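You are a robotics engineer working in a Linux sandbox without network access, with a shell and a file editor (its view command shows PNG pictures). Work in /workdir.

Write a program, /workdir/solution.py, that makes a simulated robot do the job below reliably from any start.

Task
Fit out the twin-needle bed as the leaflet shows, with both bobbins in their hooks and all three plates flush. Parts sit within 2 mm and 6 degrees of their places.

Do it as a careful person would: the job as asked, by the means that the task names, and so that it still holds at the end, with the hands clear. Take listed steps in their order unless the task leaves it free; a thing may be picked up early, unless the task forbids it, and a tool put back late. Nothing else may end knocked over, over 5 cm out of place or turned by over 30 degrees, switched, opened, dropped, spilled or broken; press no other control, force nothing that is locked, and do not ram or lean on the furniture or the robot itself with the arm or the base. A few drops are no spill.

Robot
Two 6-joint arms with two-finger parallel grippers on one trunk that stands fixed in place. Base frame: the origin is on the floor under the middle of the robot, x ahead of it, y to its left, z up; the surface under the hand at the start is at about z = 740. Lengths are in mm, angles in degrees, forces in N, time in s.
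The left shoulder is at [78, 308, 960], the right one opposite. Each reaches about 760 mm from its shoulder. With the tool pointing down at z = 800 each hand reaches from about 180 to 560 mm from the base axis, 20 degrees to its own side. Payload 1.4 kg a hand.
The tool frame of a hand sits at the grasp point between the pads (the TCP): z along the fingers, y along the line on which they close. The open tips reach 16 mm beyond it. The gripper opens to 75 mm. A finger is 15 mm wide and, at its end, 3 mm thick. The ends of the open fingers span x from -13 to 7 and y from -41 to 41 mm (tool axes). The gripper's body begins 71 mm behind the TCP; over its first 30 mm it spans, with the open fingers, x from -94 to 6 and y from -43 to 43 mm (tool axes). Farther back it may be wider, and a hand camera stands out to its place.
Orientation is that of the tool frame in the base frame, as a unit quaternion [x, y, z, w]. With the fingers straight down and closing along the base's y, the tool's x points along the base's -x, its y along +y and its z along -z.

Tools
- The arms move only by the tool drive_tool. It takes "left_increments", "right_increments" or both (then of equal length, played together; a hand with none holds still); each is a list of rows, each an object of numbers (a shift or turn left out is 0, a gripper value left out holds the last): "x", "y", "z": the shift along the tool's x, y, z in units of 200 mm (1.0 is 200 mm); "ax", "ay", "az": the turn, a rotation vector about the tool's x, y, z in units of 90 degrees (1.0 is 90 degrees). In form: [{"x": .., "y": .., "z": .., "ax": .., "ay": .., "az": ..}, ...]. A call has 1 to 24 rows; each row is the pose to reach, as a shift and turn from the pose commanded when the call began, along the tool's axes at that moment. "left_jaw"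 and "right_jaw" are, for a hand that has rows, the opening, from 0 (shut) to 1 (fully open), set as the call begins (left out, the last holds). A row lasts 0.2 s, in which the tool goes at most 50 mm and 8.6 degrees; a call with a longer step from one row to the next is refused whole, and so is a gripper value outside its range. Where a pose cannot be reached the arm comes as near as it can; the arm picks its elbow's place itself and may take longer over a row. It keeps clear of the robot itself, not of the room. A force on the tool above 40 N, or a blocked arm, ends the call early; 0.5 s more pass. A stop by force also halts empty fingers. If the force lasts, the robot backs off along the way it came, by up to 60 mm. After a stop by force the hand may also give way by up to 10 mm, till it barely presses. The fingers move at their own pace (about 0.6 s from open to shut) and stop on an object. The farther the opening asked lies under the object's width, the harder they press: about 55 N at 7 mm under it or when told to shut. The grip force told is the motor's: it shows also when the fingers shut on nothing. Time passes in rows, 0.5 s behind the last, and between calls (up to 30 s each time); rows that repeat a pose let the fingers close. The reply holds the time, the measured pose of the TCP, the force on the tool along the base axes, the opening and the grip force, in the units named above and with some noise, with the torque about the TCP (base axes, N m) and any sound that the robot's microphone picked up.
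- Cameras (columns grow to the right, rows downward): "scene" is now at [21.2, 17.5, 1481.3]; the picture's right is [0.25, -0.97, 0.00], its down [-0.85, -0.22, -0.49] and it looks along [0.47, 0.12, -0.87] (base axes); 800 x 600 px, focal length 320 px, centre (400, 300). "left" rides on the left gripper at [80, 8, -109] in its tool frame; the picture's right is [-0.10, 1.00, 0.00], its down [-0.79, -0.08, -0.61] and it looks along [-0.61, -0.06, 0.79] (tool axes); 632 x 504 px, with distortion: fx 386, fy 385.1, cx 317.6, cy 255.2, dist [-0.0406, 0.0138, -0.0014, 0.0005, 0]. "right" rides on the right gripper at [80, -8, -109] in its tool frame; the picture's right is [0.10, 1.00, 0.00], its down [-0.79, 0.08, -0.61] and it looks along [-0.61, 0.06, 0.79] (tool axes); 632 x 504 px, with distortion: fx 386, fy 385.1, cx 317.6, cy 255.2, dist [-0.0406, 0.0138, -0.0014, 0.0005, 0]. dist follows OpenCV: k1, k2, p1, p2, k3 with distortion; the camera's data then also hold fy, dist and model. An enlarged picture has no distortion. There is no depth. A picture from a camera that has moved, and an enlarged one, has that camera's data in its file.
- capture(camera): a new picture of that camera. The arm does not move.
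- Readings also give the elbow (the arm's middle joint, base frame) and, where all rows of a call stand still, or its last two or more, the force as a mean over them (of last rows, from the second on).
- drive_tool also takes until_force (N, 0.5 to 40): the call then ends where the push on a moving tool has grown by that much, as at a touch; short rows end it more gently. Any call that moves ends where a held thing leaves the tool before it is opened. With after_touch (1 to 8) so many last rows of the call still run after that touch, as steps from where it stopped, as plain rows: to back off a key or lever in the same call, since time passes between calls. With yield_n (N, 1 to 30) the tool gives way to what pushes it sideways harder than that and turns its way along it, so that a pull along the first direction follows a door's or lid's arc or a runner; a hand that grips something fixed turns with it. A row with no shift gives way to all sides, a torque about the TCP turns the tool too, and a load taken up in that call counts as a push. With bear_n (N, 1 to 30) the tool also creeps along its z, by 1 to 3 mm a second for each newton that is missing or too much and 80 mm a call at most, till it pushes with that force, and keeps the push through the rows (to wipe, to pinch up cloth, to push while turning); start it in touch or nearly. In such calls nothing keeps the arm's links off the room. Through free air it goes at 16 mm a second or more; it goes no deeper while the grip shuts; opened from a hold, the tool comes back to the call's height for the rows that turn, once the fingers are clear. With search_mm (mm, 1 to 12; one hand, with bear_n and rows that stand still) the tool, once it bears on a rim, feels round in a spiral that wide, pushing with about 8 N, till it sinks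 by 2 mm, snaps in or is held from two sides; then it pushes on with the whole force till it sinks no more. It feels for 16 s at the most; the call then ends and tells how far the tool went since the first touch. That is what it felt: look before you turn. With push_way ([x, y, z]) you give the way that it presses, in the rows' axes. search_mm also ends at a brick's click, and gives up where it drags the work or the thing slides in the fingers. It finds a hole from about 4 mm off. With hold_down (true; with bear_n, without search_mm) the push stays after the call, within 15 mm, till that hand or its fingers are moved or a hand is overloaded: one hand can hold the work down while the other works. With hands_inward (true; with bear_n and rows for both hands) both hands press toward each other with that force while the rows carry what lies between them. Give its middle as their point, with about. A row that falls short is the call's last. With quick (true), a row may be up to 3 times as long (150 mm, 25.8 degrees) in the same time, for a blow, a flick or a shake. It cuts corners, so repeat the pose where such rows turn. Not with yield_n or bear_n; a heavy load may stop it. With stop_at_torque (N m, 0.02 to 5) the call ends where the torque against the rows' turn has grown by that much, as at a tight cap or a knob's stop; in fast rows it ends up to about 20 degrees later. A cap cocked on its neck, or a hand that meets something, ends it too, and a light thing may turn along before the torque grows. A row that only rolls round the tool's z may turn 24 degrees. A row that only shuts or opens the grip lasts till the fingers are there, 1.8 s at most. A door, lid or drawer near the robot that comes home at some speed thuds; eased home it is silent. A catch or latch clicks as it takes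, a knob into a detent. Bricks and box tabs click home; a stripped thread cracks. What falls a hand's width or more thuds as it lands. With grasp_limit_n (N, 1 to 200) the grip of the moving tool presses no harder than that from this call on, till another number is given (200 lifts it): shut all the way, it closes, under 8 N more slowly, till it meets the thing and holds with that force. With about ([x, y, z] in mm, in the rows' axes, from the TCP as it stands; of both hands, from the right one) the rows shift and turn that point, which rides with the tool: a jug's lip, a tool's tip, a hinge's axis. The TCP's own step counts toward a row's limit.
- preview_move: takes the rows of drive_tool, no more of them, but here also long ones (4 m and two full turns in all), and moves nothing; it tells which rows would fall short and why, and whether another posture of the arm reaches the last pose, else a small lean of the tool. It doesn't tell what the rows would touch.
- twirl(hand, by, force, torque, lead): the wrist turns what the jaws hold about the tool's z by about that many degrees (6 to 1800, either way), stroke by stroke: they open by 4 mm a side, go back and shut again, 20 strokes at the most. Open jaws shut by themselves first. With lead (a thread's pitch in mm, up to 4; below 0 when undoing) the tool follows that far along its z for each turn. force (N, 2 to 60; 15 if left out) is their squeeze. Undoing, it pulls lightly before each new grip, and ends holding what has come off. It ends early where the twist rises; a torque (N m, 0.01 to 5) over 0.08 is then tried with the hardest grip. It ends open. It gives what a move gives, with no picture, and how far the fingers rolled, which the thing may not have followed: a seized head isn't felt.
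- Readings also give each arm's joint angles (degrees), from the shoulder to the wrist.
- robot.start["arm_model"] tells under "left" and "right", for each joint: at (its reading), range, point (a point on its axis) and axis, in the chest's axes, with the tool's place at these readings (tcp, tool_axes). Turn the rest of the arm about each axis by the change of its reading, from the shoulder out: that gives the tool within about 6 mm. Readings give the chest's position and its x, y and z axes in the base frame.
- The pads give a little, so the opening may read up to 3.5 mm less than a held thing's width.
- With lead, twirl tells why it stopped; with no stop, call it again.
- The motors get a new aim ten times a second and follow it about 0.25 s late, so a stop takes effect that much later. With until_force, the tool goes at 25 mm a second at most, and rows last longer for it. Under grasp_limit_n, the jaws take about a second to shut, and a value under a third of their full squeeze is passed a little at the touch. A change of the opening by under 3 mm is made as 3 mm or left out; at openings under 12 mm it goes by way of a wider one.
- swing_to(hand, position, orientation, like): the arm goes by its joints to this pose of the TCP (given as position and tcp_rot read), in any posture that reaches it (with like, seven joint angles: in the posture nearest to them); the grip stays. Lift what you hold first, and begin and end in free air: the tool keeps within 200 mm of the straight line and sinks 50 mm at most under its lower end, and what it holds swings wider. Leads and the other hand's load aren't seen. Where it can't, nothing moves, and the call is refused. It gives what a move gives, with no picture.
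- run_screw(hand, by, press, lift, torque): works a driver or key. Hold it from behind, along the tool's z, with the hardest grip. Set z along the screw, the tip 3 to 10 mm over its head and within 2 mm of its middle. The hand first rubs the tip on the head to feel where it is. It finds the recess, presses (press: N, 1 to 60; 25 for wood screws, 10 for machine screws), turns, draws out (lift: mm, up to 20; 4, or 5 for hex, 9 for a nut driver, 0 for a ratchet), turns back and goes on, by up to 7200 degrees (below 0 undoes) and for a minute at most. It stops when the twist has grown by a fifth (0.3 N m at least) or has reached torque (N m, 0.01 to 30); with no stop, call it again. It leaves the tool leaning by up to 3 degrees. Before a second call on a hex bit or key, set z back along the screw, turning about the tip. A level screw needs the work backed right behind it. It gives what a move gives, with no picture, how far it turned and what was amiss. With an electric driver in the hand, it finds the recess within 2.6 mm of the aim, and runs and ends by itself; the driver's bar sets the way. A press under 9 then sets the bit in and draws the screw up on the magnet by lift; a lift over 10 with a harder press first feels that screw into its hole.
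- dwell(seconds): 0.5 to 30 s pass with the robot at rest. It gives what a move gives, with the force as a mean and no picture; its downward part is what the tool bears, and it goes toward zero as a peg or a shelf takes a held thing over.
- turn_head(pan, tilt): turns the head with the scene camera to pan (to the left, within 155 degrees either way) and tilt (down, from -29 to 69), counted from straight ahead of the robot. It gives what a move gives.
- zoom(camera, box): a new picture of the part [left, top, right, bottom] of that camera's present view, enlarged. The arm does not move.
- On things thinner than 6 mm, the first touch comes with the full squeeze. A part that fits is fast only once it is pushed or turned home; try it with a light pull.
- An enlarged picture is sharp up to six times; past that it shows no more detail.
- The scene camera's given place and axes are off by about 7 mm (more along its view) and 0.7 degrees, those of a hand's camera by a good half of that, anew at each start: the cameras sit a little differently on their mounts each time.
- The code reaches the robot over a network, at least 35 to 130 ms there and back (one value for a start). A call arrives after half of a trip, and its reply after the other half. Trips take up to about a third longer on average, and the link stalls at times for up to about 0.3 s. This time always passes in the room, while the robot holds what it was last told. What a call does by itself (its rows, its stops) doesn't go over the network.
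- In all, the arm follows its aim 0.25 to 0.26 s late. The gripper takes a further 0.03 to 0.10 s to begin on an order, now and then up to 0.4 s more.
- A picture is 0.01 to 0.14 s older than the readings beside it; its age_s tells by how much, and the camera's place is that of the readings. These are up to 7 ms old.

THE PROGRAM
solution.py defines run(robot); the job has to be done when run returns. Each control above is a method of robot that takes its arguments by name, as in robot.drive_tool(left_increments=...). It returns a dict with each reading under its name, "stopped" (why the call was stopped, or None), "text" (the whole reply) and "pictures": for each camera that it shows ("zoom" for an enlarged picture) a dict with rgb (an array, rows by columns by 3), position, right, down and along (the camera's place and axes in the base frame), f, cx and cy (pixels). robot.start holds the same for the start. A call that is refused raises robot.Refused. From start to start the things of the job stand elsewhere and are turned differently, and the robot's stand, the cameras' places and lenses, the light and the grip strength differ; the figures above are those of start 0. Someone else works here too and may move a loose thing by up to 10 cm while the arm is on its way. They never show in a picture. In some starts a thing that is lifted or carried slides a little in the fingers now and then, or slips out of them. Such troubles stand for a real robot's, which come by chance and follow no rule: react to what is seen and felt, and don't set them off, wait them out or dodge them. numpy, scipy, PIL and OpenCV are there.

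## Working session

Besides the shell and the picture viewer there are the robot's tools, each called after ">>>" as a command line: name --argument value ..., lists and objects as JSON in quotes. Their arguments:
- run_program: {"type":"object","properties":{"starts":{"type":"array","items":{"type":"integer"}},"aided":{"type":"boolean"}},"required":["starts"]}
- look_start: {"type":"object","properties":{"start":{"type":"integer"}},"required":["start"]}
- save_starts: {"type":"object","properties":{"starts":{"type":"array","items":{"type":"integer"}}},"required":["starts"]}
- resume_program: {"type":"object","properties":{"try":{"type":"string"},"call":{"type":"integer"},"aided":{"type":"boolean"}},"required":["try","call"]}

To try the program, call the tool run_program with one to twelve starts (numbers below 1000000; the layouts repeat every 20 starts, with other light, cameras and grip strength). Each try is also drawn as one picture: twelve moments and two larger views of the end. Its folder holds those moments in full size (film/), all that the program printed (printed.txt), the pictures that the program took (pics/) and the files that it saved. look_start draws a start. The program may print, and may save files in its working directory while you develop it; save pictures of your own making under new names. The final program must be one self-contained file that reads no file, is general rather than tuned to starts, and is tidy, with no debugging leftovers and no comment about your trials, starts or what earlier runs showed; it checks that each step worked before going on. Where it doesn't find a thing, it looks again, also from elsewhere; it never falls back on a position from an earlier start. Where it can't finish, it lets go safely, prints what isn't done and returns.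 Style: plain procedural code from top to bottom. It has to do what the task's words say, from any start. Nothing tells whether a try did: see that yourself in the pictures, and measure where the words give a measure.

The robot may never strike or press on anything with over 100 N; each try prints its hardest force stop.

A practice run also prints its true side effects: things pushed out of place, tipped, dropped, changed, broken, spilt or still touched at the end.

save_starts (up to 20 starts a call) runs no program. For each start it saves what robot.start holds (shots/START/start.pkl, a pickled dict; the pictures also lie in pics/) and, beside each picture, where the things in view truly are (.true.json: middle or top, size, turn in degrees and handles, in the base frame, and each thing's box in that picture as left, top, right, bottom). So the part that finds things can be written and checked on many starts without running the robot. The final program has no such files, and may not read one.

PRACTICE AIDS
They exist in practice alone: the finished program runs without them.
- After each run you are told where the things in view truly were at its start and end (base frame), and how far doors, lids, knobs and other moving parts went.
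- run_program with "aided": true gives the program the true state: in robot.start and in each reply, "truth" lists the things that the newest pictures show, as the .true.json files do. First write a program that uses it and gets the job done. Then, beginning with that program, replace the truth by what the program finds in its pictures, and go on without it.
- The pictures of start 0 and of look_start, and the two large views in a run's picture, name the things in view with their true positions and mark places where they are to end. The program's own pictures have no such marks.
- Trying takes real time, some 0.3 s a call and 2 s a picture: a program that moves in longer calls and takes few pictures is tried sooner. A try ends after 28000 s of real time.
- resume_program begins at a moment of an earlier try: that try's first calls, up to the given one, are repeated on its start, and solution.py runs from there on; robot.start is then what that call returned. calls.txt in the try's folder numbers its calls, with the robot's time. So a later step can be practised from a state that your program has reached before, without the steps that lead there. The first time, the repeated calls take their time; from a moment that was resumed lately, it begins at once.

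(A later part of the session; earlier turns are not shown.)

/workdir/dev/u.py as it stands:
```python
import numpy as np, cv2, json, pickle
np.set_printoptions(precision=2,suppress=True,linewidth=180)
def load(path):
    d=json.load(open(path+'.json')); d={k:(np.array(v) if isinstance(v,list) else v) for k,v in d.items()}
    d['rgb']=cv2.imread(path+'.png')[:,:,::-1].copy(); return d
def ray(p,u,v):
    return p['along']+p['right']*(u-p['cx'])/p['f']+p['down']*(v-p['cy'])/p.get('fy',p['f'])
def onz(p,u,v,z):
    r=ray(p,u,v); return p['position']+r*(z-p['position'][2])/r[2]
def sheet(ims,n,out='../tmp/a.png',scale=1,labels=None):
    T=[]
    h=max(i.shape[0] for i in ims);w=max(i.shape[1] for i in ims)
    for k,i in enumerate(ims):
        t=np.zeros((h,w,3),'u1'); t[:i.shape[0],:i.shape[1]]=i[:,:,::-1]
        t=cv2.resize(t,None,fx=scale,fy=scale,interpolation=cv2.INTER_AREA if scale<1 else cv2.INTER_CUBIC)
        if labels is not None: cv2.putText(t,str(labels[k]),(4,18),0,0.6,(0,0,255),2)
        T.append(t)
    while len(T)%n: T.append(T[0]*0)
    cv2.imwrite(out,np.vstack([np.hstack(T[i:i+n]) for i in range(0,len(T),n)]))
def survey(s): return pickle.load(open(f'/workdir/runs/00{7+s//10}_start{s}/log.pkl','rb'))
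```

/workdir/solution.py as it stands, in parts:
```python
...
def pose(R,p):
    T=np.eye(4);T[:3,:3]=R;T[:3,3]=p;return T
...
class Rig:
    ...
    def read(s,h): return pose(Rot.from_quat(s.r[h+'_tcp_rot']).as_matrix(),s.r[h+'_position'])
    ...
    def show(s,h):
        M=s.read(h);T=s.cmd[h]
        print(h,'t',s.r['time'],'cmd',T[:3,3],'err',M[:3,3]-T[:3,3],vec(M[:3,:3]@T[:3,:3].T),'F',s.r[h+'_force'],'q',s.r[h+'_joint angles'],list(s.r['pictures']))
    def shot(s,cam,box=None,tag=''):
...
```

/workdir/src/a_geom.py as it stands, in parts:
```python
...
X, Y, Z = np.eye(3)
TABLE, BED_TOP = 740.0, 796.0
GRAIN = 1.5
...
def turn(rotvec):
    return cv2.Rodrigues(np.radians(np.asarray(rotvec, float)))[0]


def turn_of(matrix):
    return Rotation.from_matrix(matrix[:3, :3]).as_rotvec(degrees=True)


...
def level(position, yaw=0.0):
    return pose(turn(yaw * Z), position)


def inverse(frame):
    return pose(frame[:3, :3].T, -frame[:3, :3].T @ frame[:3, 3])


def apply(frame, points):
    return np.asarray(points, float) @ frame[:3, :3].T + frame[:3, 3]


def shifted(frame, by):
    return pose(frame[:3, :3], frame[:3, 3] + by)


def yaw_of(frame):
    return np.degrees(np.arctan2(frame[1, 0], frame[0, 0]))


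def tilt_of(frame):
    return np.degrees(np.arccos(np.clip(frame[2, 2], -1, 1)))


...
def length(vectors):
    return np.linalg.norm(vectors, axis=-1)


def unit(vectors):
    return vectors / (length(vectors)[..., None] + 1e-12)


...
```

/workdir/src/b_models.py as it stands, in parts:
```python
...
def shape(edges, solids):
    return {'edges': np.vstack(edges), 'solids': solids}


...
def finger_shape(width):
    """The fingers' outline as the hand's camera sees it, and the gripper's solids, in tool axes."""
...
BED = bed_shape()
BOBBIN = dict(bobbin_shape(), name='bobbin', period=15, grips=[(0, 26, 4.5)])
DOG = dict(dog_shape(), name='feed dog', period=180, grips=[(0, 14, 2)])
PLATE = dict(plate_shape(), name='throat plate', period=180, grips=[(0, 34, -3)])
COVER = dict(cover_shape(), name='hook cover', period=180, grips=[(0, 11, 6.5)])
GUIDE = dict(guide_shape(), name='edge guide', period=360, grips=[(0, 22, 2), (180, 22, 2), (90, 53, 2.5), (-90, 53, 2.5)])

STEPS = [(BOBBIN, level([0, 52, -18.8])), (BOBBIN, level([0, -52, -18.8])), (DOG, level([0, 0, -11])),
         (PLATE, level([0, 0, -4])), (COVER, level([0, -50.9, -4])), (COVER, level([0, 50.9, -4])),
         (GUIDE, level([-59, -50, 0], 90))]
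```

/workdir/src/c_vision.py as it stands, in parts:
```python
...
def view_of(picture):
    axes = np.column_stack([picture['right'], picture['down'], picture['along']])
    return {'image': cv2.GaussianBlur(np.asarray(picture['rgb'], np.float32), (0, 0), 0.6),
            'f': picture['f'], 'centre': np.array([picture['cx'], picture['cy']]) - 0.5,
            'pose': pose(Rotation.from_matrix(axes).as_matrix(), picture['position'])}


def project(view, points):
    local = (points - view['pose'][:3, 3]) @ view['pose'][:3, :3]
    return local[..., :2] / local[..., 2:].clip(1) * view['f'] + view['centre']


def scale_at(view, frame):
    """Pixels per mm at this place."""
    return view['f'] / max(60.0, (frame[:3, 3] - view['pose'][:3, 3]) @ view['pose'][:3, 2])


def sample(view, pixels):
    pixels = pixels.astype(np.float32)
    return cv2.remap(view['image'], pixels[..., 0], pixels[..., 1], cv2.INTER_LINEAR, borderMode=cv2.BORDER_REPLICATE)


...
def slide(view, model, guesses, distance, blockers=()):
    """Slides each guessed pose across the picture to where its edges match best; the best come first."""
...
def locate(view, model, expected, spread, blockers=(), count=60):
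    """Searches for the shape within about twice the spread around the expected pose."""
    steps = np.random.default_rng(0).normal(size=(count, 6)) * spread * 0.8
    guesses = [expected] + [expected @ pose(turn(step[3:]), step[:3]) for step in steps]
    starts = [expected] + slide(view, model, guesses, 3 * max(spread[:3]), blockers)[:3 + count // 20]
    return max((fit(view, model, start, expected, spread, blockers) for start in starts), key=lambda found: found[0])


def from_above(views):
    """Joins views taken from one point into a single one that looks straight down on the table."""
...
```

```bash
cd /workdir; cat > src/d_arm.py <<'E'


# ---------------------------------------------------------------- arms
# Friction holds each joint until its command lies a degree or two beyond it, so moves are worked
# out joint by joint with that much added, and at rest the command is put back on the joint.

SIDES = {'left': 1, 'right': -1}
UPPER_ARM, FOREARM, WRIST, HAND = 264.0, 252.2, 74.0, np.array([44, 0, 166.3])
LOWEST, HIGHEST = np.array([-100, -60, 8, -60, -87, -117]), np.array([100, 100, 150, 101, 87, 117])
FRICTION = np.array([0.52, 2.15, 1.05, 1.35, 1.08, 0.82])
RESTING = np.array([0, -0.27, -0.25, -0.05, 0, 0])
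PULSE_GAIN = np.array([0.65, 1.1, 1.0, 0.9, 0.7, 0.72])
PULSE_SCATTER = np.array([0.15, 0.1, 0.18, 0.13, 0.08, 0.1])
STIFFNESS = np.radians([80, 80, 80, 10, 10, 10])


def attitude(heading, lean):
    """The tool pointing down and leaning toward the heading, with its camera underneath."""
    return turn(heading * Z) @ turn(-lean * Y) @ np.diag([-1, 1, -1])


def shoulder(hand):
    return np.array([60, 300 * SIDES[hand], 960.0])


def joints_for(hand, frame):
    along = frame[:3, 2]
    wrist = apply(frame, -HAND) - shoulder(hand)
    out = unit(wrist * [1, 1, 0])
    across = np.cross(Z, out)
    link = unit(along - across * (along @ across))
    far, high = (wrist - WRIST * link) @ out - 20, (wrist - WRIST * link)[2]
    elbow = np.arccos(np.clip((far ** 2 + high ** 2 - UPPER_ARM ** 2 - FOREARM ** 2) / (2 * UPPER_ARM * FOREARM), -1, 1))
    lift = np.arctan2(far, high) - np.arctan2(FOREARM * np.sin(elbow), UPPER_ARM + FOREARM * np.cos(elbow))
    pitch = (np.arctan2(link @ out, link[2]) % (2 * np.pi)) - lift - elbow
    zero = np.cross(across, link)
    roll = np.arctan2(np.cross(zero, frame[:3, 0]) @ along, zero @ frame[:3, 0])
    return np.degrees([np.arctan2(out[1], out[0]), lift, elbow, pitch, np.arcsin(along @ across), roll])


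def tool_at(hand, joints):
    frame = level(shoulder(hand))
    for angle, axis, link in zip(joints, (Z, Y, Y, Y, -X, Z), (20 * X, UPPER_ARM * Z, FOREARM * Z, WRIST * Z, 0 * Z, HAND)):
        rotation = turn(angle * axis)
        frame = frame @ pose(rotation, rotation @ link)
    return frame


def difference(goal, frame):
    return np.concatenate([goal[:3, 3] - frame[:3, 3], turn_of(goal[:3, :3] @ frame[:3, :3].T)])


def between(start, goal, shift, swing):
    """Poses from start to goal, at most this far and this much turned from one another."""
    gap = difference(goal, start)
    count = int(max(length(gap[:3]) / shift, length(gap[3:]) / swing)) + 1
    return [pose(turn(gap[3:] * k / count) @ start[:3, :3], start[:3, 3] + gap[:3] * k / count) for k in range(1, count + 1)]


def new_arm(robot, hand):
    arm = {'robot': robot, 'hand': hand, 'friction': np.array([FRICTION, FRICTION]), 'parked': False,
           'error': pose(turn(-4 * Y), 0), 'lens': view_of(robot.start['pictures'][hand])}
    note(arm, robot.start)
    arm['mount'] = inverse(arm['read']) @ arm['lens']['pose']
    return arm


def note(arm, reply):
    hand, side = arm['hand'], SIDES[arm['hand']]
    angles = np.delete(reply[hand + '_joint angles'], 2)
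    arm['joints'] = angles * [-side, 1, 1, 1, side, -side] + [0, 0, -13.76, 13.76, -90 * side, 0]
    arm['read'] = pose(Rotation.from_quat(reply[hand + '_tcp_rot']).as_matrix(), reply[hand + '_position'])
    arm['width'] = reply[hand + '_width']


def error_at(arm, frame):
    """The turn and shift from the tool's read pose to its true one; the turn swings with the arm."""
    out = frame[:3, 3] - shoulder(arm['hand'])
    swing = turn(np.degrees(np.arctan2(out[1], out[0])) * Z)
    return swing @ arm['error'][:3, :3] @ swing.T, arm['error'][:3, 3], swing


def tool(arm):
    rotation, shift, _ = error_at(arm, arm['read'])
    return pose(rotation @ arm['read'][:3, :3], arm['read'][:3, 3] + shift)


def as_read(arm, frame):
    rotation, shift, _ = error_at(arm, frame)
    return pose(rotation.T @ frame[:3, :3], frame[:3, 3] - shift)


def anchor(arm, seen, known):
    """Corrects the arm's readings so that a thing seen by its camera comes to lie where it is known to be."""
    true, swing = known @ inverse(seen) @ tool(arm), error_at(arm, arm['read'])[2]
    gap = difference(true, arm['read'])
    arm['error'] = pose(turn(swing.T @ gap[3:]), gap[:3])


def swing_to(arm, frame):
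    orientation = Rotation.from_matrix(frame[:3, :3]).as_quat()
    note(arm, arm['robot'].swing_to(hand=arm['hand'], position=frame[:3, 3].tolist(), orientation=orientation.tolist()))
    arm['aim'] = frame


def play(arm, commands, opening=None, **options):
    """Commands these joint angles row by row; tells whether all rows ran."""
    hand, aims = arm['hand'], [arm['aim']]
    for joints in commands:
        aims += between(aims[-1], tool_at(hand, np.clip(joints + RESTING, LOWEST, HIGHEST)), 49, 8.4)
    if opening is not None:
        options[hand + '_jaw'] = float(min(1, opening / 75))
    for first in range(1, len(aims), 24):
        steps = [inverse(arm['aim']) @ aim for aim in aims[first:first + 24]]
        rows = [dict(zip(('x', 'y', 'z', 'ax', 'ay', 'az'), np.append(step[:3, 3] / 200, turn_of(step) / 90).tolist()))
                for step in steps]
        reply = arm['robot'].drive_tool(**{hand + '_increments': rows}, **options)
        note(arm, reply)
        arm['aim'] = aims[first + len(rows) - 1]
        if reply['stopped']:
            swing_to(arm, arm['read'])
            return False
    return True


def travel(arm, goals, pace=25, opening=None):
    """Moves the tool in straight lines through the goals, by so many mm a row."""
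    path = [arm['read']]
    for goal in goals:
        path += between(path[-1], as_read(arm, goal), pace, pace / 4)
    joints = np.array([joints_for(arm['hand'], frame) for frame in path])
    steps = np.diff(joints, axis=0)
    commands = joints[1:] + 0.9 * FRICTION * np.clip(steps / (0.002 * pace), -1, 1)
    arm['parked'] = False
    return play(arm, [*commands, commands[-1], commands[-1], commands[-1], joints[-1]], opening)


def set_jaws(arm, opening, **options):
    return play(arm, [arm['joints']] * 7, opening, **options)


def levers(arm, held):
    """How a frame that rides with the tool shifts and turns for one degree of each joint."""
    frames = [tool_at(arm['hand'], arm['joints'] + step) @ held for step in (np.zeros(6), *np.eye(6))]
    return np.column_stack([difference(frame, frames[0]) for frame in frames[1:]])


def pulse(arm, step):
    """Moves some joints by a little, and learns their friction from how far they went."""
    before, way = arm['joints'], ((step > 0).astype(int), np.arange(6))
    push = before + np.sign(step) * arm['friction'][way] + step / PULSE_GAIN
    if not play(arm, [before, push, push, before + step]):
        return False
    short = np.sign(step) * (before + step - arm['joints'])
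    arm['friction'][way] += 0.5 * np.clip(short, -0.4, 0.4) / (1 + 2 * step ** 2)
    arm['friction'] = np.clip(arm['friction'], 0.6 * FRICTION, 1.5 * FRICTION)
    return True


def weighting(arm, held, tolerance):
    """Turns a miss into tolerances; a miss in height is counted along the shoulder's arc."""
    arc, shear = levers(arm, held)[:3, 1], np.eye(6)
    shear[:2, 2] = -arc[:2] / arc[2]
    return shear / np.array(tolerance, float)[:, None]


def miss(arm, held, goal, tolerance):
    return abs(weighting(arm, held, tolerance) @ difference(goal, tool(arm) @ held)).max()


def settle(arm, held, goal, tolerance):
    """Brings a frame that rides with the tool to the goal, stirring as few joints as will do."""
    for _ in range(8):
        weights = weighting(arm, held, tolerance)
        gap, slopes = weights @ difference(goal, tool(arm) @ held), weights @ levers(arm, held)
        if abs(gap).max() < 0.8:
            break
        choices = []
        for code in range(1, 64):
            used = slopes * (code >> np.arange(6) & 1)
            power = (used ** 2).sum(0)
            step = np.linalg.solve(used.T @ used + np.diag(0.002 * power + 1e-6), used.T @ gap)
            scatter = power @ (0.5 * PULSE_SCATTER ** 2 + 0.002 * step ** 2)
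            choices.append((((gap - used @ step) ** 2).sum() + scatter, code, step))
        step = min(choices)[2]
        if not pulse(arm, step / max(1, abs(step).max() / 2.5)):
            return False
    return True


def sink(arm, held, depth):
    """Lowers the tool by the shoulder alone, so that friction keeps the other joints in line."""
    rate = -levers(arm, held)[2, 1]
    pushes = np.linspace(0, depth / rate, int(abs(depth) / 1.5) + 2) + np.sign(depth) * arm['friction'][int(depth > 0), 1]
    return play(arm, [arm['joints'] + push * np.eye(6)[1] for push in (*pushes, pushes[-1], depth / rate)])


def wiggle(arm, held, force):
    """Bears on the held part with this force (N) and rocks the joints free of their friction."""
    push = np.degrees(levers(arm, held)[:3].T) @ force / 1000 / STIFFNESS
    rocking = np.sign(np.sin(np.outer(np.arange(18) + 0.5, np.pi / np.array([3, 9, 3, 2, 3, 2.5]))))
    rocking[:, 1] = 1
    commands = [arm['joints'] + push * min(1, (k + 1) / 4) + FRICTION * way for k, way in enumerate(rocking)]
    return play(arm, commands) and play(arm, [arm['joints']])


def park(arm):
    if not arm['parked']:
        side, here = SIDES[arm['hand']], tool(arm)
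        travel(arm, [shifted(here, max(0, 880 - here[2, 3]) * Z), pose(attitude(20 * side, 14), [310, 430 * side, 960])], 32)
        arm['parked'] = True
E
cat > src/e_task.py <<'E'


# ---------------------------------------------------------------- looking

def zoom_on(robot, camera, lens, point, span):
    """An enlarged view about so many mm wide around the point; the lens is the camera's whole view."""
    size = np.array(lens['image'].shape[1::-1])
    half = size / 2 * min(1, span * scale_at(lens, level(point)) / size[0])
    middle = np.clip(project(lens, np.array(point, float)), half, size - half)
    corners = np.round(np.append(middle - half, middle + half)).astype(int).tolist()
    return view_of(robot.zoom(camera=camera, box=corners)['pictures']['zoom'])


def look(arm, point, span):
    camera = tool(arm) @ arm['mount']
    return dict(zoom_on(arm['robot'], arm['hand'], dict(arm['lens'], pose=camera), point, span), pose=camera)


def fingers(arm):
    return finger_shape(arm['width'])['solids'], tool(arm), 1.0


def calibrate(arm):
    """Finds from the fingers in its picture where the hand's camera truly sits."""
    view = look(arm, tool(arm)[:3, 3], 170)
    support, seen = locate(view, finger_shape(arm['width']), tool(arm), [4, 4, 4, 0.4, 0.4, 0.4])
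    if support > 0.55:
        arm['mount'] = inverse(seen) @ view['pose']
    return support > 0.55


def survey(job):
    """Takes a view of the whole table with the head camera, levelled by the bed."""
    robot = job['robot']
    for arm in job['arms']:
        park(arm)
    lens = view_of(robot.capture(camera='scene')['pictures']['scene'])
    view = from_above([zoom_on(robot, 'scene', lens, [x, y, TABLE], 480) for x in (340, 600) for y in (-270, 70, 410)])
    guesses = [level([x, y, BED_TOP], yaw) for x in (450, 620) for y in (-70, 100, 270) for yaw in np.arange(-9, 10, 1.5)]
    support, bed = max((fit(view, BED, guess, guess, [20, 20, 20, 2, 2, 3], reach=4)
                        for guess in slide(view, BED, guesses, 90)[:5]), key=lambda found: found[0])
    if support < 0.4:
        return False
    sight = bed[:3, 3] - view['pose'][:3, 3]
    job.setdefault('bed', level(bed[:3, 3] + sight * (BED_TOP - bed[2, 3]) / sight[2], yaw_of(bed)))
    job['view'] = dict(view, pose=job['bed'] @ inverse(bed) @ view['pose'])
    return True


def colour_fits(view, part, frame):
    spots = np.outer(np.linspace(-6, 6, 5), X)
    if part is BOBBIN:
        toward = unit(apply(inverse(frame), view['pose'][:3, 3]) * [1, 1, 0])
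        spots = 12 * toward + 5 * Z + np.outer(np.linspace(-4, 4, 5), np.cross(Z, toward))
    elif part is PLATE:
        spots = np.array([[x, y, 4] for x in (-29, 29) for y in (-10, 0, 10)])
    else:
        spots += (16 if part is COVER else 9) * Z
    red, green, blue = np.median(sample(view, project(view, apply(frame, spots))[None])[0], 0)
    if part is BOBBIN:
        return red > 2.2 * blue
    if part is PLATE:
        return red > 1.25 * blue or green > 235
    if part is GUIDE:
        return blue > 1.45 * red
    return green < 170 and 0.8 * red < blue < 1.45 * red


def find_loose(job, part):
    """The poses of all parts of this kind that lie about the station and are not yet fitted."""
    view, bed = job['view'], job['bed']
    spots = [apply(bed, [x, y, TABLE + 12 - BED_TOP]) for x in (-280, -130, 20) for y in range(-400, 360, 150)]
    spots += [apply(bed, [-20, y, -4]) for y in (-60, 60)]
    starts = []
    for guess in slide(view, part, [level(spot, yaw) for spot in spots for yaw in range(0, part['period'], 6)], 80)[:400]:
        if len(starts) < 12 and sum(length(guess[:3, 3] - other[:3, 3]) < 15 for other in starts) < 3:
            starts += [guess] if colour_fits(view, part, guess) else []
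    taken = [project(view, apply(bed, seat[:3, 3])) for kind, seat in job['fitted'] if kind is part]
    places = []
    for support, frame in sorted((fit(view, part, start, start, [20, 20, 6, 2, 2, 10]) for start in starts),
                                 key=lambda found: -found[0]):
        pixel = project(view, frame[:3, 3])
        if support > (0.52 if part is COVER else 0.45) and all(length(pixel - other) > 30 for other in taken):
            places.append(level(frame[:3, 3], yaw_of(frame)))
            taken.append(pixel)
    return places


def see_bed(job, arm, view, blockers, search=False):
    """Fits the bed in a hand's view and corrects the arm by it; gives the corrected view."""
    bed = job['bed']
    blockers = blockers + [fingers(arm)] + [(part['solids'], bed @ seat, 0) for part, seat in job['fitted']]
    support, seen = (0, bed) if search else fit(view, BED, bed, bed, [3, 3, 3, 1, 1, 1], blockers)
    if support < 0.55:
        support, seen = locate(view, BED, bed, [7, 7, 7, 2, 2, 2] if search else [3, 3, 3, 0.7, 0.7, 0.7], blockers, 200)
        support, seen = locate(view, BED, seen, [3, 3, 2, 0.7, 0.7, 0.7], blockers)
    if support < 0.4:
        return None
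    anchor(arm, seen, bed)
    return dict(view, pose=tool(arm) @ arm['mount'])


def see_held(arm, part, held, spread):
    """The held part's pose in the tool from a close view, or None if it is not seen there."""
    expected = tool(arm) @ held
    view = look(arm, apply(expected, 5 * Z), part['span'])
    support, seen = locate(view, part, expected, spread, [fingers(arm)])
    return inverse(tool(arm)) @ seen if support > 0.3 else None


# ---------------------------------------------------------------- planning

def grasp_in(grip, lean):
    """The part's pose in the tool that holds it by this grip, leaning so far."""
    heading, _, height = grip
    tips = attitude(0, lean) @ [7, 0, 16]
    return inverse(level(0, heading) @ pose(attitude(0, lean), [0.2 * lean - 9, 0, height] - tips))


def strain(job, arm, frame):
    """How awkward this tool pose is for the arm; infinite where it cannot be had."""
    joints = joints_for(arm['hand'], as_read(arm, frame))
    raised = joints_for(arm['hand'], as_read(arm, shifted(frame, 40 * Z)))
    camera = apply(inverse(job['bed']) @ frame, arm['mount'][:3, 3])
    if abs(camera[0] + 5) < 115 and abs(camera[1]) < 165 and camera[2] < 26:
        return np.inf
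    if (np.minimum(joints, raised) < LOWEST + 8).any() or (np.maximum(joints, raised) > HIGHEST - 8).any():
        return np.inf
    return max(0, 36 - joints[2]) ** 2 / 10 + 0.2 * abs(joints[4]) + 0.03 * abs(joints[5])


def plan_carry(job, part, source, target, arms):
    """The easiest way for one hand to bring the part from source to target."""
    best = {'cost': np.inf}
    turns = [level(0, yaw) for yaw in range(0, 360, part['period'])]
    for arm in arms:
        for grip in part['grips']:
            for lean in range(14, 43, 4):
                held = grasp_in(grip, lean)
                ends = [min(((strain(job, arm, end @ way @ inverse(held)), end @ way) for way in turns), key=lambda e: e[0])
                        for end in (source, target)]
                cost = ends[0][0] + ends[1][0] + lean + max(0, lean - 30) ** 2 / 4
                if cost < best['cost']:
                    best = {'cost': cost, 'arm': arm, 'width': grip[1], 'held': held,
                            'source': ends[0][1], 'target': ends[1][1]}
    return best


def free_spot(job):
    """A bare place on the table before the bed, where one hand can leave a part for the other."""
    view = job['view']
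    spots = np.array([[x, y, TABLE] for x in range(310, 440, 10) for y in range(-120, 200, 10)])
    pixels = project(view, spots)
    smooth = cv2.GaussianBlur(view['image'], (0, 0), 2) + 1
    tint = smooth / smooth.sum(2, keepdims=True)
    columns, rows = pixels.astype(int).T
    bare = length(tint - np.median(tint[rows, columns], 0)) < 0.03
    room = cv2.distanceTransform(bare.astype(np.uint8), cv2.DIST_L2, 5)[rows, columns] / scale_at(view, level(spots[0]))
    return spots[np.argmax(room.clip(0, 70) - 0.1 * length(spots[:, :2] - [370, 20]))]


def plan_relay(job, part, source, target):
    """The first of two carries, one by each hand, with the cost of both."""
    spot, best = free_spot(job), {'cost': np.inf}
    giver, taker = sorted(job['arms'], key=lambda arm: length(source[:3, 3] - shoulder(arm['hand'])))
    for yaw in range(0, part['period'], 30):
        first = plan_carry(job, part, source, level(spot, yaw), [giver])
        cost = first['cost'] / 2 + plan_carry(job, part, level(spot, yaw), target, [giver, taker])['cost']
        if cost < best['cost']:
            best = dict(first, cost=cost)
    return best


# ---------------------------------------------------------------- handling

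def move_over(arm, goal, opening=None):
    """Lifts the tool clear of everything, crosses to the goal and comes down to it."""
    here = tool(arm)
    height = max(BED_TOP + 50, goal[2, 3])
    return travel(arm, [shifted(here, max(0, height - here[2, 3]) * Z), shifted(goal, (height - goal[2, 3]) * Z), goal],
                  opening=opening)


def holding(arm, plan):
    return abs(arm['width'] - plan['width'] + 1) < 4


def pick(job, part, plan):
    """Grasps and lifts the part; gives its pose in the tool, or None."""
    arm, held, place = plan['arm'], plan['held'], plan['source']
    for other in job['arms']:
        if other is not arm:
            park(other)
    move_over(arm, shifted(place @ inverse(held), 40 * Z), opening=75)
    support, seen = locate(look(arm, place[:3, 3], part['span'] + 70), part, place, [9, 9, 7, 2.5, 2.5, 3],
                           [fingers(arm)], 150)
    if support < 0.4:
        return None
    for height in (16, 0, 0, 0, 0):
        place = level(seen[:3, 3], yaw_of(seen))
        anchor(arm, seen, place)
        if height:
            travel(arm, [shifted(place @ inverse(held), height * Z)], 8, opening=plan['width'] + 22)
        elif miss(arm, held, place, [1.5, 1.5, 1, 2.5, 2.5, 2.5]) < 1:
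            break
        else:
            if (tool(arm) @ held)[2, 3] > place[2, 3] + 8:
                travel(arm, [shifted(place @ inverse(held), 3 * Z)], 4)
            settle(arm, held, place, [1.2, 1.2, 0.9, 1.5, 1.5, 1.5])
        support, seen = locate(look(arm, apply(place, 5 * Z), part['span']), part, place, [2, 2, 2, 1.5, 1.5, 1.5],
                               [fingers(arm)])
        if support < 0.35:
            return None
    set_jaws(arm, 0, grasp_limit_n=30)
    if not holding(arm, plan):
        return None
    held = see_held(arm, part, held, [1.5, 1.5, 1.5, 2, 2, 2])
    travel(arm, [shifted(tool(arm), 14 * Z)], 4)
    return held if holding(arm, plan) else None


def let_go(arm, opening):
    set_jaws(arm, opening)
    travel(arm, [shifted(tool(arm), 22 * Z)], 3)


def put_down(part, plan, held):
    """Leaves the held part on the table; gives where."""
    arm, target = plan['arm'], plan['target']
    move_over(arm, shifted(target @ inverse(held), 14 * Z))
    settle(arm, held, shifted(target, 10 * Z), [8, 8, 4, 2, 2, 5])
    if not holding(arm, plan):
        return None
    for _ in range(5):
        height = tool(arm)[2, 3]
        sink(arm, held, 9)
        if height - tool(arm)[2, 3] < 4:
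            break
    place = tool(arm) @ held
    let_go(arm, plan['width'] + 20)
    return level([*place[:2, 3], TABLE], yaw_of(place))


def watch(job, arm, part, held, search=False):
    """Sees both the held part and the bed; gives the part's pose in the tool, or None."""
    held = see_held(arm, part, held, [1, 1, 1, 2, 2, 2])
    if held is None:
        return None
    here = tool(arm) @ held
    view = see_bed(job, arm, look(arm, here[:3, 3], 300 if search else 170), [(part['solids'], here, 1.5)], search)
    return None if view is None else held


def insert(job, part, plan, held):
    """Brings the held part into its seat; tells whether it went in."""
    arm, seat = plan['arm'], plan['target']
    move_over(arm, shifted(seat @ inverse(held), (BED_TOP + 32 - seat[2, 3]) * Z))
    held = watch(job, arm, part, held, search=True) if holding(arm, plan) else None
    if held is None:
        return False
    corner, entry = np.zeros(3), shifted(seat, part['depth'] * Z)
    if part in (PLATE, COVER):
        corner = job['bed'][:3, :3] @ [1, -SIDES[arm['hand']], 0]
        entry = pose(turn(np.cross(Z, corner * [1.0, 1.5, 0])) @ seat[:3, :3], entry[:3, 3] - 0.4 * corner + 0.8 * Z)
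    travel(arm, [shifted(entry @ inverse(held), 8 * Z)], 5)
    tolerance = [0.45, 0.45, 1.3, *part['slack']]
    for _ in range(5):
        for _ in range(9):
            held = watch(job, arm, part, held) if holding(arm, plan) else None
            if held is None:
                return False
            arc = levers(arm, held)[:3, 1]
            goal = shifted(entry, 2.8 * arc / arc[2])
            if miss(arm, held, goal, tolerance) < 1.2:
                break
            settle(arm, held, goal, tolerance)
        sink(arm, held, (tool(arm) @ held)[2, 3] - seat[2, 3] + 1)
        for force in (2, 3.5, 0):
            held = watch(job, arm, part, held) if holding(arm, plan) else None
            if held is None:
                return False
            gap = difference(seat, tool(arm) @ held)
            if -gap[2] < 0.5 * part['depth']:
                return True
            if force:
                wiggle(arm, held, force * (0.7 * unit(corner + gap[:3] * [1, 1, 0]) - Z))
        sink(arm, held, -5)
    return False


def inspect(job, arm, part, seat):
    """Where the part lies that was let go at this seat, or None if it is not seen near it."""
    if see_bed(job, arm, look(arm, seat[:3, 3], 200), [(part['solids'], seat, 0)]) is None:
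        return None
    blockers = [fingers(arm), (BED['solids'], job['bed'], 0)]
    support, seen = locate(look(arm, apply(seat, 5 * Z), part['span']), part, seat, [2, 2, 2, 3, 3, 3], blockers)
    return seen if support > 0.35 else None


def is_seated(place, seat):
    gap = difference(place, seat)
    return length(gap[:2]) < 1.6 and abs(gap[2]) < 0.9 and length(gap[3:5]) < 2.5


def install(job, part, seat):
    """Fetches a part of this kind and fits it, trying again where that fails."""
    target, places = job['bed'] @ seat, find_loose(job, part)
    for _ in range(4):
        if not places and survey(job):
            places = find_loose(job, part)
        if not places:
            continue
        plan = min((plan_carry(job, part, place, target, job['arms']) for place in places), key=lambda p: p['cost'])
        relay = {'cost': np.inf}
        if plan['cost'] > 75:
            relay = plan_relay(job, part, min(places, key=lambda place: place[0, 3]), target)
        direct = plan['cost'] <= relay['cost'] + 10
        plan, places = plan if direct else relay, []
        if plan['cost'] == np.inf:
            continue
        arm, held = plan['arm'], pick(job, part, plan)
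        if held is None:
            let_go(arm, plan['width'] + 20)
            continue
        if direct:
            insert(job, part, plan, held)
            let_go(arm, plan['width'] + part['release'])
            place = inspect(job, arm, part, plan['target'])
            if place is not None and is_seated(place, plan['target']):
                return True
        else:
            place = put_down(part, plan, held)
        places = [] if place is None else [place]
    return False


def run(robot):
    job = {'robot': robot, 'arms': [new_arm(robot, hand) for hand in SIDES], 'fitted': []}
    for arm in job['arms']:
        swing_to(arm, arm['read'])
        park(arm)
    robot.turn_head(pan=0, tilt=58)
    if all(calibrate(arm) for arm in job['arms']) and survey(job):
        for part, seat in STEPS:
            if not install(job, part, seat):
                break
            job['fitted'].append((part, seat))
    for arm in job['arms']:
        park(arm)
    missing = [part['name'] for part, _ in STEPS[len(job['fitted']):]]
    print('Not fitted: ' + ', '.join(missing) if missing else 'The bed is fitted out.')
E
python - <<'E'
s=open('/workdir/src/b_models.py').read()
s=s.replace("grips=[(0, 26, 4.5)])","grips=[(0, 26, 4.5)],\n              span=60, depth=8.1, slack=[2, 2, 10], release=5)")
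s=s.replace("grips=[(0, 14, 2)])","grips=[(0, 14, 2)],\n           span=65, depth=7.2, slack=[1.5, 1.5, 0.8], release=18)")
s=s.replace("grips=[(0, 34, -3)])","grips=[(0, 34, -3)],\n             span=95, depth=4, slack=[0.7, 0.5, 0.3], release=16)")
s=s.replace("grips=[(0, 11, 6.5)])","grips=[(0, 11, 6.5)],\n             span=105, depth=4, slack=[0.6, 0.5, 0.3], release=20)")
s=s.replace("(-90, 53, 2.5)])","(-90, 53, 2.5)],\n             span=85, depth=7, slack=[1.5, 1.5, 0.8], release=16)")
open('/workdir/src/b_models.py','w').write(s)
s=open('/workdir/src/e_task.py').read()
s=s.replace("if part in (PLATE, COVER):","if part is PLATE or part is COVER:")
open('/workdir/src/e_task.py','w').write(s)
E
cat > dev/tail.py <<'E'


# ======== development trace
import pickle, sys, traceback, time
np.set_printoptions(precision=2, suppress=True, linewidth=200)
_T = {'pic': -1, 'depth': 0, 'fits': [], 'lines': [], 'calls': 0, 'time': 0, 'moves': [], 'anchors': []}
def _say(*a): _T['lines'].append('%4d %5.0f ' % (_T['calls'], _T['time']) + ' '.join(str(x) for x in a))
def _wrap(name, before=None, after=None):
    f = globals()[name]
    def g(*a, **k):
        if before: before(*a, **k)
        r = f(*a, **k)
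        if after: after(r, *a, **k)
        return r
    globals()[name] = g
def _name(m): return m.get('name', 'bed' if m is BED else 'fingers')
def _in(*a, **k): _T['depth'] += 1
def _rec(kind, r, view, model, expected, spread, blockers):
    _T['depth'] -= 1
    if _T['depth'] or 'pic' not in view: return
    _T['fits'].append(dict(pic=view['pic'], view={k: view[k] for k in ('f', 'centre', 'pose')}, model=_name(model), expected=expected, spread=spread, blockers=blockers, support=r[0], seen=r[1], by=sys._getframe(3).f_code.co_name))
    _say('      #%d' % (len(_T['fits']) - 1), kind, _name(model), 'pic', view['pic'], 'sup %.2f' % r[0], difference(r[1], expected))
_wrap('fit', _in, lambda r, view, model, frame, expected, spread, blockers=(), **k: _rec('fit', r, view, model, expected, spread, blockers))
_wrap('locate', _in, lambda r, view, model, expected, spread, blockers=(), *a, **k: _rec('loc', r, view, model, expected, spread, blockers))
_wrap('zoom_on', None, lambda r, *a: r.update(pic=_T['calls']))
def _anch(r, arm, *a):
    _T['anchors'].append((arm['hand'], arm['joints'], arm['read'], tool(arm), sys._getframe(2).f_code.co_name)); _say('      anchor', arm['error'][:3, 3], turn_of(arm['error']))
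_wrap('anchor', None, _anch)
_wrap('miss', None, lambda r, arm, held, goal, tol: _say('    miss %.1f' % r, weighting(arm, held, np.ones(6)) @ difference(goal, tool(arm) @ held)))
_wrap('pulse', lambda arm, step: _T.update(q=arm['joints'], fr=arm['friction'].copy()), lambda r, arm, step: (_T['moves'].append((arm['hand'], _T['q'], step, arm['joints'] - _T['q'], _T['fr'])), _say('        pulse', step, arm['joints'] - _T['q'])))
for _n in ('sink', 'wiggle'):
    _wrap(_n, lambda arm, *a: _T.update(t=tool(arm)), lambda r, arm, held, x, n=_n: _say('   ', n, np.round(x, 1), '->', difference(tool(arm), _T['t'])))
_wrap('travel', None, lambda r, arm, goals, *a, **k: _say('      travel', arm['hand'], goals[-1][:3, 3], 'off', difference(tool(arm), goals[-1]), 'w', arm['width']))
_wrap('set_jaws', None, lambda r, arm, o, **k: _say('    jaws', o, arm['width']))
_wrap('find_loose', None, lambda r, job, part, *a: _say(' found', part['name'], [(p[:3, 3].round().tolist(), round(yaw_of(p)), round(tilt_of(p))) for p in r]))
_wrap('survey', None, lambda r, job, *a: _say(' survey', r, job.get('bed', np.eye(4))[:3, 3]))
_wrap('pick', lambda job, part, plan: _say('  PICK', part['name'], plan['arm']['hand'], 'cost %.0f' % plan['cost'], 'lean %.0f' % (180 - tilt_of(plan['held'])), 'w', plan['width'], plan['source'][:3, 3], round(yaw_of(plan['source'])), plan['target'][:3, 3], round(yaw_of(plan['target']))),
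      lambda r, job, part, plan: _say('  picked', None if r is None else difference(inverse(plan['held']) @ r, np.eye(4))))
_wrap('insert', lambda job, part, plan, *a: _T.update(seat=plan['target']), lambda r, *a: _say('  inserted', r if np.ndim(r) == 0 else difference(r, _T['seat'])))
_wrap('watch', None, lambda r, job, arm, *a, **k: _say('    watch', None if r is None else difference(tool(arm) @ r, _T['seat'])))
_wrap('inspect', None, lambda r, job, arm, part, seat, *a: _say('  inspect', None if r is None else difference(r, seat)))
_wrap('install', lambda job, part, seat: _say('INSTALL', part['name']), lambda r, *a: _say('installed', r))
class _Spy:
    def __init__(s, robot): s.r = robot; s.start = robot.start; s.Refused = robot.Refused
    def __getattr__(s, n):
        def call(**k):
            r = getattr(s.r, n)(**k); _T['calls'] += 1; _T['time'] = r.get('time', _T['time'])
            if r.get('stopped'): _say('!! STOPPED', n, r['stopped'])
            for l in r['text'].split('\n'):
                if 'sound' in l or 'hear' in l: _say('!!', l)
            return r
        return call
_run = run
def run(robot):
    t = time.time()
    try: _run(_Spy(robot))
    except Exception: _say(traceback.format_exc()); print(traceback.format_exc()[-600:])
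    _say('wall %.0f cpu %.0f' % (time.time() - t, time.process_time()))
    open('trace.txt', 'w').write('\n'.join(_T['lines']) + '\n')
    pickle.dump({k: _T[k] for k in ('fits', 'moves', 'anchors')}, open('trace.pkl', 'wb'))
E
cat > build.sh <<'E'
cd /workdir; cat src/[a-y]_*.py > solution.py; [ "$1" = final ] || cat dev/tail.py >> solution.py; [ -n "$2" ] && echo "$2" >> solution.py; python -c "import solution"; rm -rf __pycache__
E
sh build.sh; cd dev; cat > t11.py <<'E'
from lib import *
import u,types
d=pickle.load(open('../shots/12/start.pkl','rb'));L=u.survey(12);it=iter([L[1],L[2],L[3]]*2)
robot=types.SimpleNamespace(start=d,capture=lambda **k:{'pictures':{'scene':L[0]}},zoom=lambda **k:(print(k),{'pictures':{'zoom':next(it)}})[1])
job={'robot':robot,'arms':[new_arm(robot,h) for h in SIDES],'fitted':[]}
for a in job['arms']: a['parked']=True;print(a['joints']-joints_for(a['hand'],a['read']),difference(tool_at(a['hand'],a['joints']),a['read']))
t=time.time();print(survey(job),job['bed'][:3,3],free_spot(job),time.time()-t)
for part,seat in STEPS:
    t=time.time();P=find_loose(job,part);t1=time.time();p=plan_carry(job,part,P[0],job['bed']@seat,job['arms']);t2=time.time();r=plan_relay(job,part,P[0],job['bed']@seat)
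    print(part['name'],[x[:3,3].round() for x in P],round(p['cost'],0),round(r['cost'],0),np.diff([t,t1,t2,time.time()]))
E
python t11.py
```

```text
[-0.01 -0.02  0.03  0.02  0.04  0.02] [-0.26  0.04 -0.    0.03  0.05 -0.04]
[-0.03 -0.05  0.02 -0.05 -0.05  0.11] [ 0.12 -0.16  0.04 -0.05 -0.08 -0.14]
{'camera': 'scene', 'box': [412, 278, 618, 433]}
{'camera': 'scene', 'box': [267, 278, 472, 433]}
{'camera': 'scene', 'box': [121, 278, 327, 432]}
{'camera': 'scene', 'box': [410, 201, 586, 333]}
{'camera': 'scene', 'box': [286, 201, 462, 333]}
{'camera': 'scene', 'box': [162, 201, 338, 333]}
True [595.78  -0.99 796.  ] [370.  20. 740.] 2.38053035736084
bobbin [array([ 568., -285.,  746.]), array([ 626., -271.,  746.])] 94.0 46.0 [0.21 0.18 0.38]
bobbin [array([ 568., -285.,  746.]), array([ 626., -271.,  746.])] 39.0 46.0 [0.23 0.19 0.37]
feed dog [array([ 504., -295.,  754.])] 96.0 98.0 [0.64 0.02 0.23]
throat plate [array([393., 213., 747.])] 94.0 97.0 [1.02 0.02 0.25]
hook cover [array([586., 218., 745.]), array([485., 216., 745.])] inf inf [0.87 0.01 0.23]
hook cover [array([586., 218., 745.]), array([485., 216., 745.])] inf inf [0.92 0.02 0.23]
edge guide [array([ 440., -310.,  746.])] 29.0 37.0 [1.64 0.03 0.69]
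```

```bash
cd /workdir/dev; cat > t12.py <<'E'
from lib import *
import u
B=pickle.load(open('beds.pkl','rb'));A=[]
for s in range(20):
    L=u.survey(s);V=from_above([view_of(p) for p in L[1:4]]);bed,C=B[s];row=[bed[2,3],*turn_of(bed)]
    for part in(PLATE,GUIDE):
        x=[x for x in L[0]['truth'] if part['name'] in x['name']][0];P=level([*x['centre'][:2],x['foot_top_z'][0]],x['yaw']+(180 if part is GUIDE else 90))
        sc,F=locate(V,part,P,[12,12,15,.5,.5,1]);row+=list(F[:3,3]-P[:3,3])
    A.append(row)
A=np.array(A);print(A[:8]);print(A.mean(0),A.std(0),(A[:,0]-A[:,6]).mean(),(A[:,0]-A[:,6]).std(),(A[:,0]-A[:,9]).mean())
E
python t12.py
```

```text
[[792.32  -0.04   0.12  -0.05   3.66   5.4  -10.46   4.92   1.56 -14.46]
 [798.38   0.02   0.19   0.18  -3.64   4.35  -2.25  -1.68   2.42  -4.62]
 [785.51   0.1   -0.02   0.44   8.25   3.98 -16.55  10.43   1.58 -15.64]
 [796.41   0.4    0.16   0.45  -5.66   7.76  -5.03  -3.18   5.89  -6.65]
 [788.34  -0.09   0.09   0.7    0.65   5.52 -17.77   1.13   4.36  -8.76]
 [797.19  -0.4    0.33  -0.29  -7.22 -11.3   -6.74 -11.5  -12.87   1.61]
 [804.58  -0.09  -0.11  -0.01  -3.79  -7.15   0.11  -6.57  -8.86   7.86]
 [799.72   0.15   0.35  -0.14  -2.24  -6.09   0.43  -5.21  -8.2    1.89]]
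[796.63   0.     0.06   0.15   0.77   0.13  -6.69   0.74  -1.9   -4.01] [8.13 0.33 0.33 0.42 8.37 6.07 9.54 8.51 6.31 8.78] 803.3201245809188 2.480788896364629 800.6414266799986
```

```bash
cd /workdir; cat > dev/ed.py <<'E'
import glob
def rep(old,new,n=1):
    hits=[(f,open(f).read()) for f in glob.glob('/workdir/src/*.py')+['/workdir/dev/tail.py']];c=sum(s.count(old) for f,s in hits)
    assert c==n or (n==0 and c),(c,old)
    for f,s in hits:
        if old in s: open(f,'w').write(s.replace(old,new))
def func(name,new):
    import re
    for f in glob.glob('/workdir/src/*.py'):
        s=open(f).read();m=re.search(r'^def '+name+r'\(.*?(?=\n\n\n|\n?\Z)',s,re.S|re.M)
        if m: open(f,'w').write((s[:m.start()]+new.strip('\n')+s[m.end():]).replace('\n\n\n\n\n\n','\n\n\n'));return
    assert 0,name
E
cd dev; python - <<'E'
from ed import *
rep("740.0, 796.0","740.0, 798.0")
rep("grips=[(0, 14, 2)],","grips=[(0, 14, 2)], spare_grips=[(90, 40, 2.5)],")
rep("grips=[(0, 11, 6.5)],","grips=[(0, 11, 6.5)], spare_grips=[(90, 27, 6.5)],")
rep("def plan_carry(job, part, source, target, arms):","def plan_carry(job, part, source, target, arms, spare_grips=()):")
rep("for grip in part['grips']:","for grip in (*part['grips'], *spare_grips):")
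rep("level(spot, yaw), [giver])","level(spot, yaw), [giver], part.get('spare_grips', ()))")
E
sh ../build.sh
```

```text
(no output)
```

>>> run_program --starts '[18]'

```text
start 18: the program ran to its end; ended at 275 s after 207 calls; force stops 0; side effects: none; picture: runs/010_start18/film.png
truly, at the start (base frame, mm): topstitch bobbin middle [423.0, -68.0, 762.0], turned -113.0 degrees; hook cover middle [423.0, 412.0, 765.0], turned 4.0 degrees; topstitch bobbin middle [479.0, -91.0, 762.0], turned -113.0 degrees; hook cover middle [523.0, 419.0, 765.0], turned 4.0 degrees; twin feed dog middle [368.0, -45.0, 762.0], turned -23.0 degrees; brass throat plate middle [333.0, 406.0, 759.0], turned 4.0 degrees; edge guide middle [308.0, -19.0, 758.0], turned -113.0 degrees; bobbin board middle [391.0, -54.0, 750.0], turned -113.0 degrees; plate board middle [433.0, 413.0, 748.0], turned -86.0 degrees
truly, at the end (base frame, mm): topstitch bobbin middle [549.0, 212.0, 787.0], turned -83.0 degrees; hook cover middle [423.0, 412.0, 765.0], turned 4.0 degrees; topstitch bobbin middle [479.0, -91.0, 762.0], turned -113.0 degrees; hook cover middle [523.0, 419.0, 765.0], turned 4.0 degrees; twin feed dog middle [368.0, -45.0, 762.0], turned -23.0 degrees; brass throat plate middle [333.0, 406.0, 759.0], turned 4.0 degrees; edge guide middle [308.0, -19.0, 758.0], turned -113.0 degrees; plate board middle [433.0, 413.0, 748.0], turned -86.0 degrees; tension disc middle [550.0, -465.0, 759.0], turned -90.0 degrees; tension disc middle [610.0, -465.0, 759.0], turned -90.0 degrees; disc board middle [610.0, -525.0, 750.0], turned -90.0 degrees; felt washer middle [670.0, -465.0, 759.0], turned -90.0 degrees; bobbin board middle [391.0, -54.0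, 750.0], turned -113.0 degrees
truly, parts that move: blue kit box lid flap turns from 90 (shut) to 0 (open) degrees: 0 at the start, 0 to 0 on the way, 0 at the end
Not fitted: bobbin, bobbin, feed dog, throat plate, hook cover, hook cover, edge guide
```

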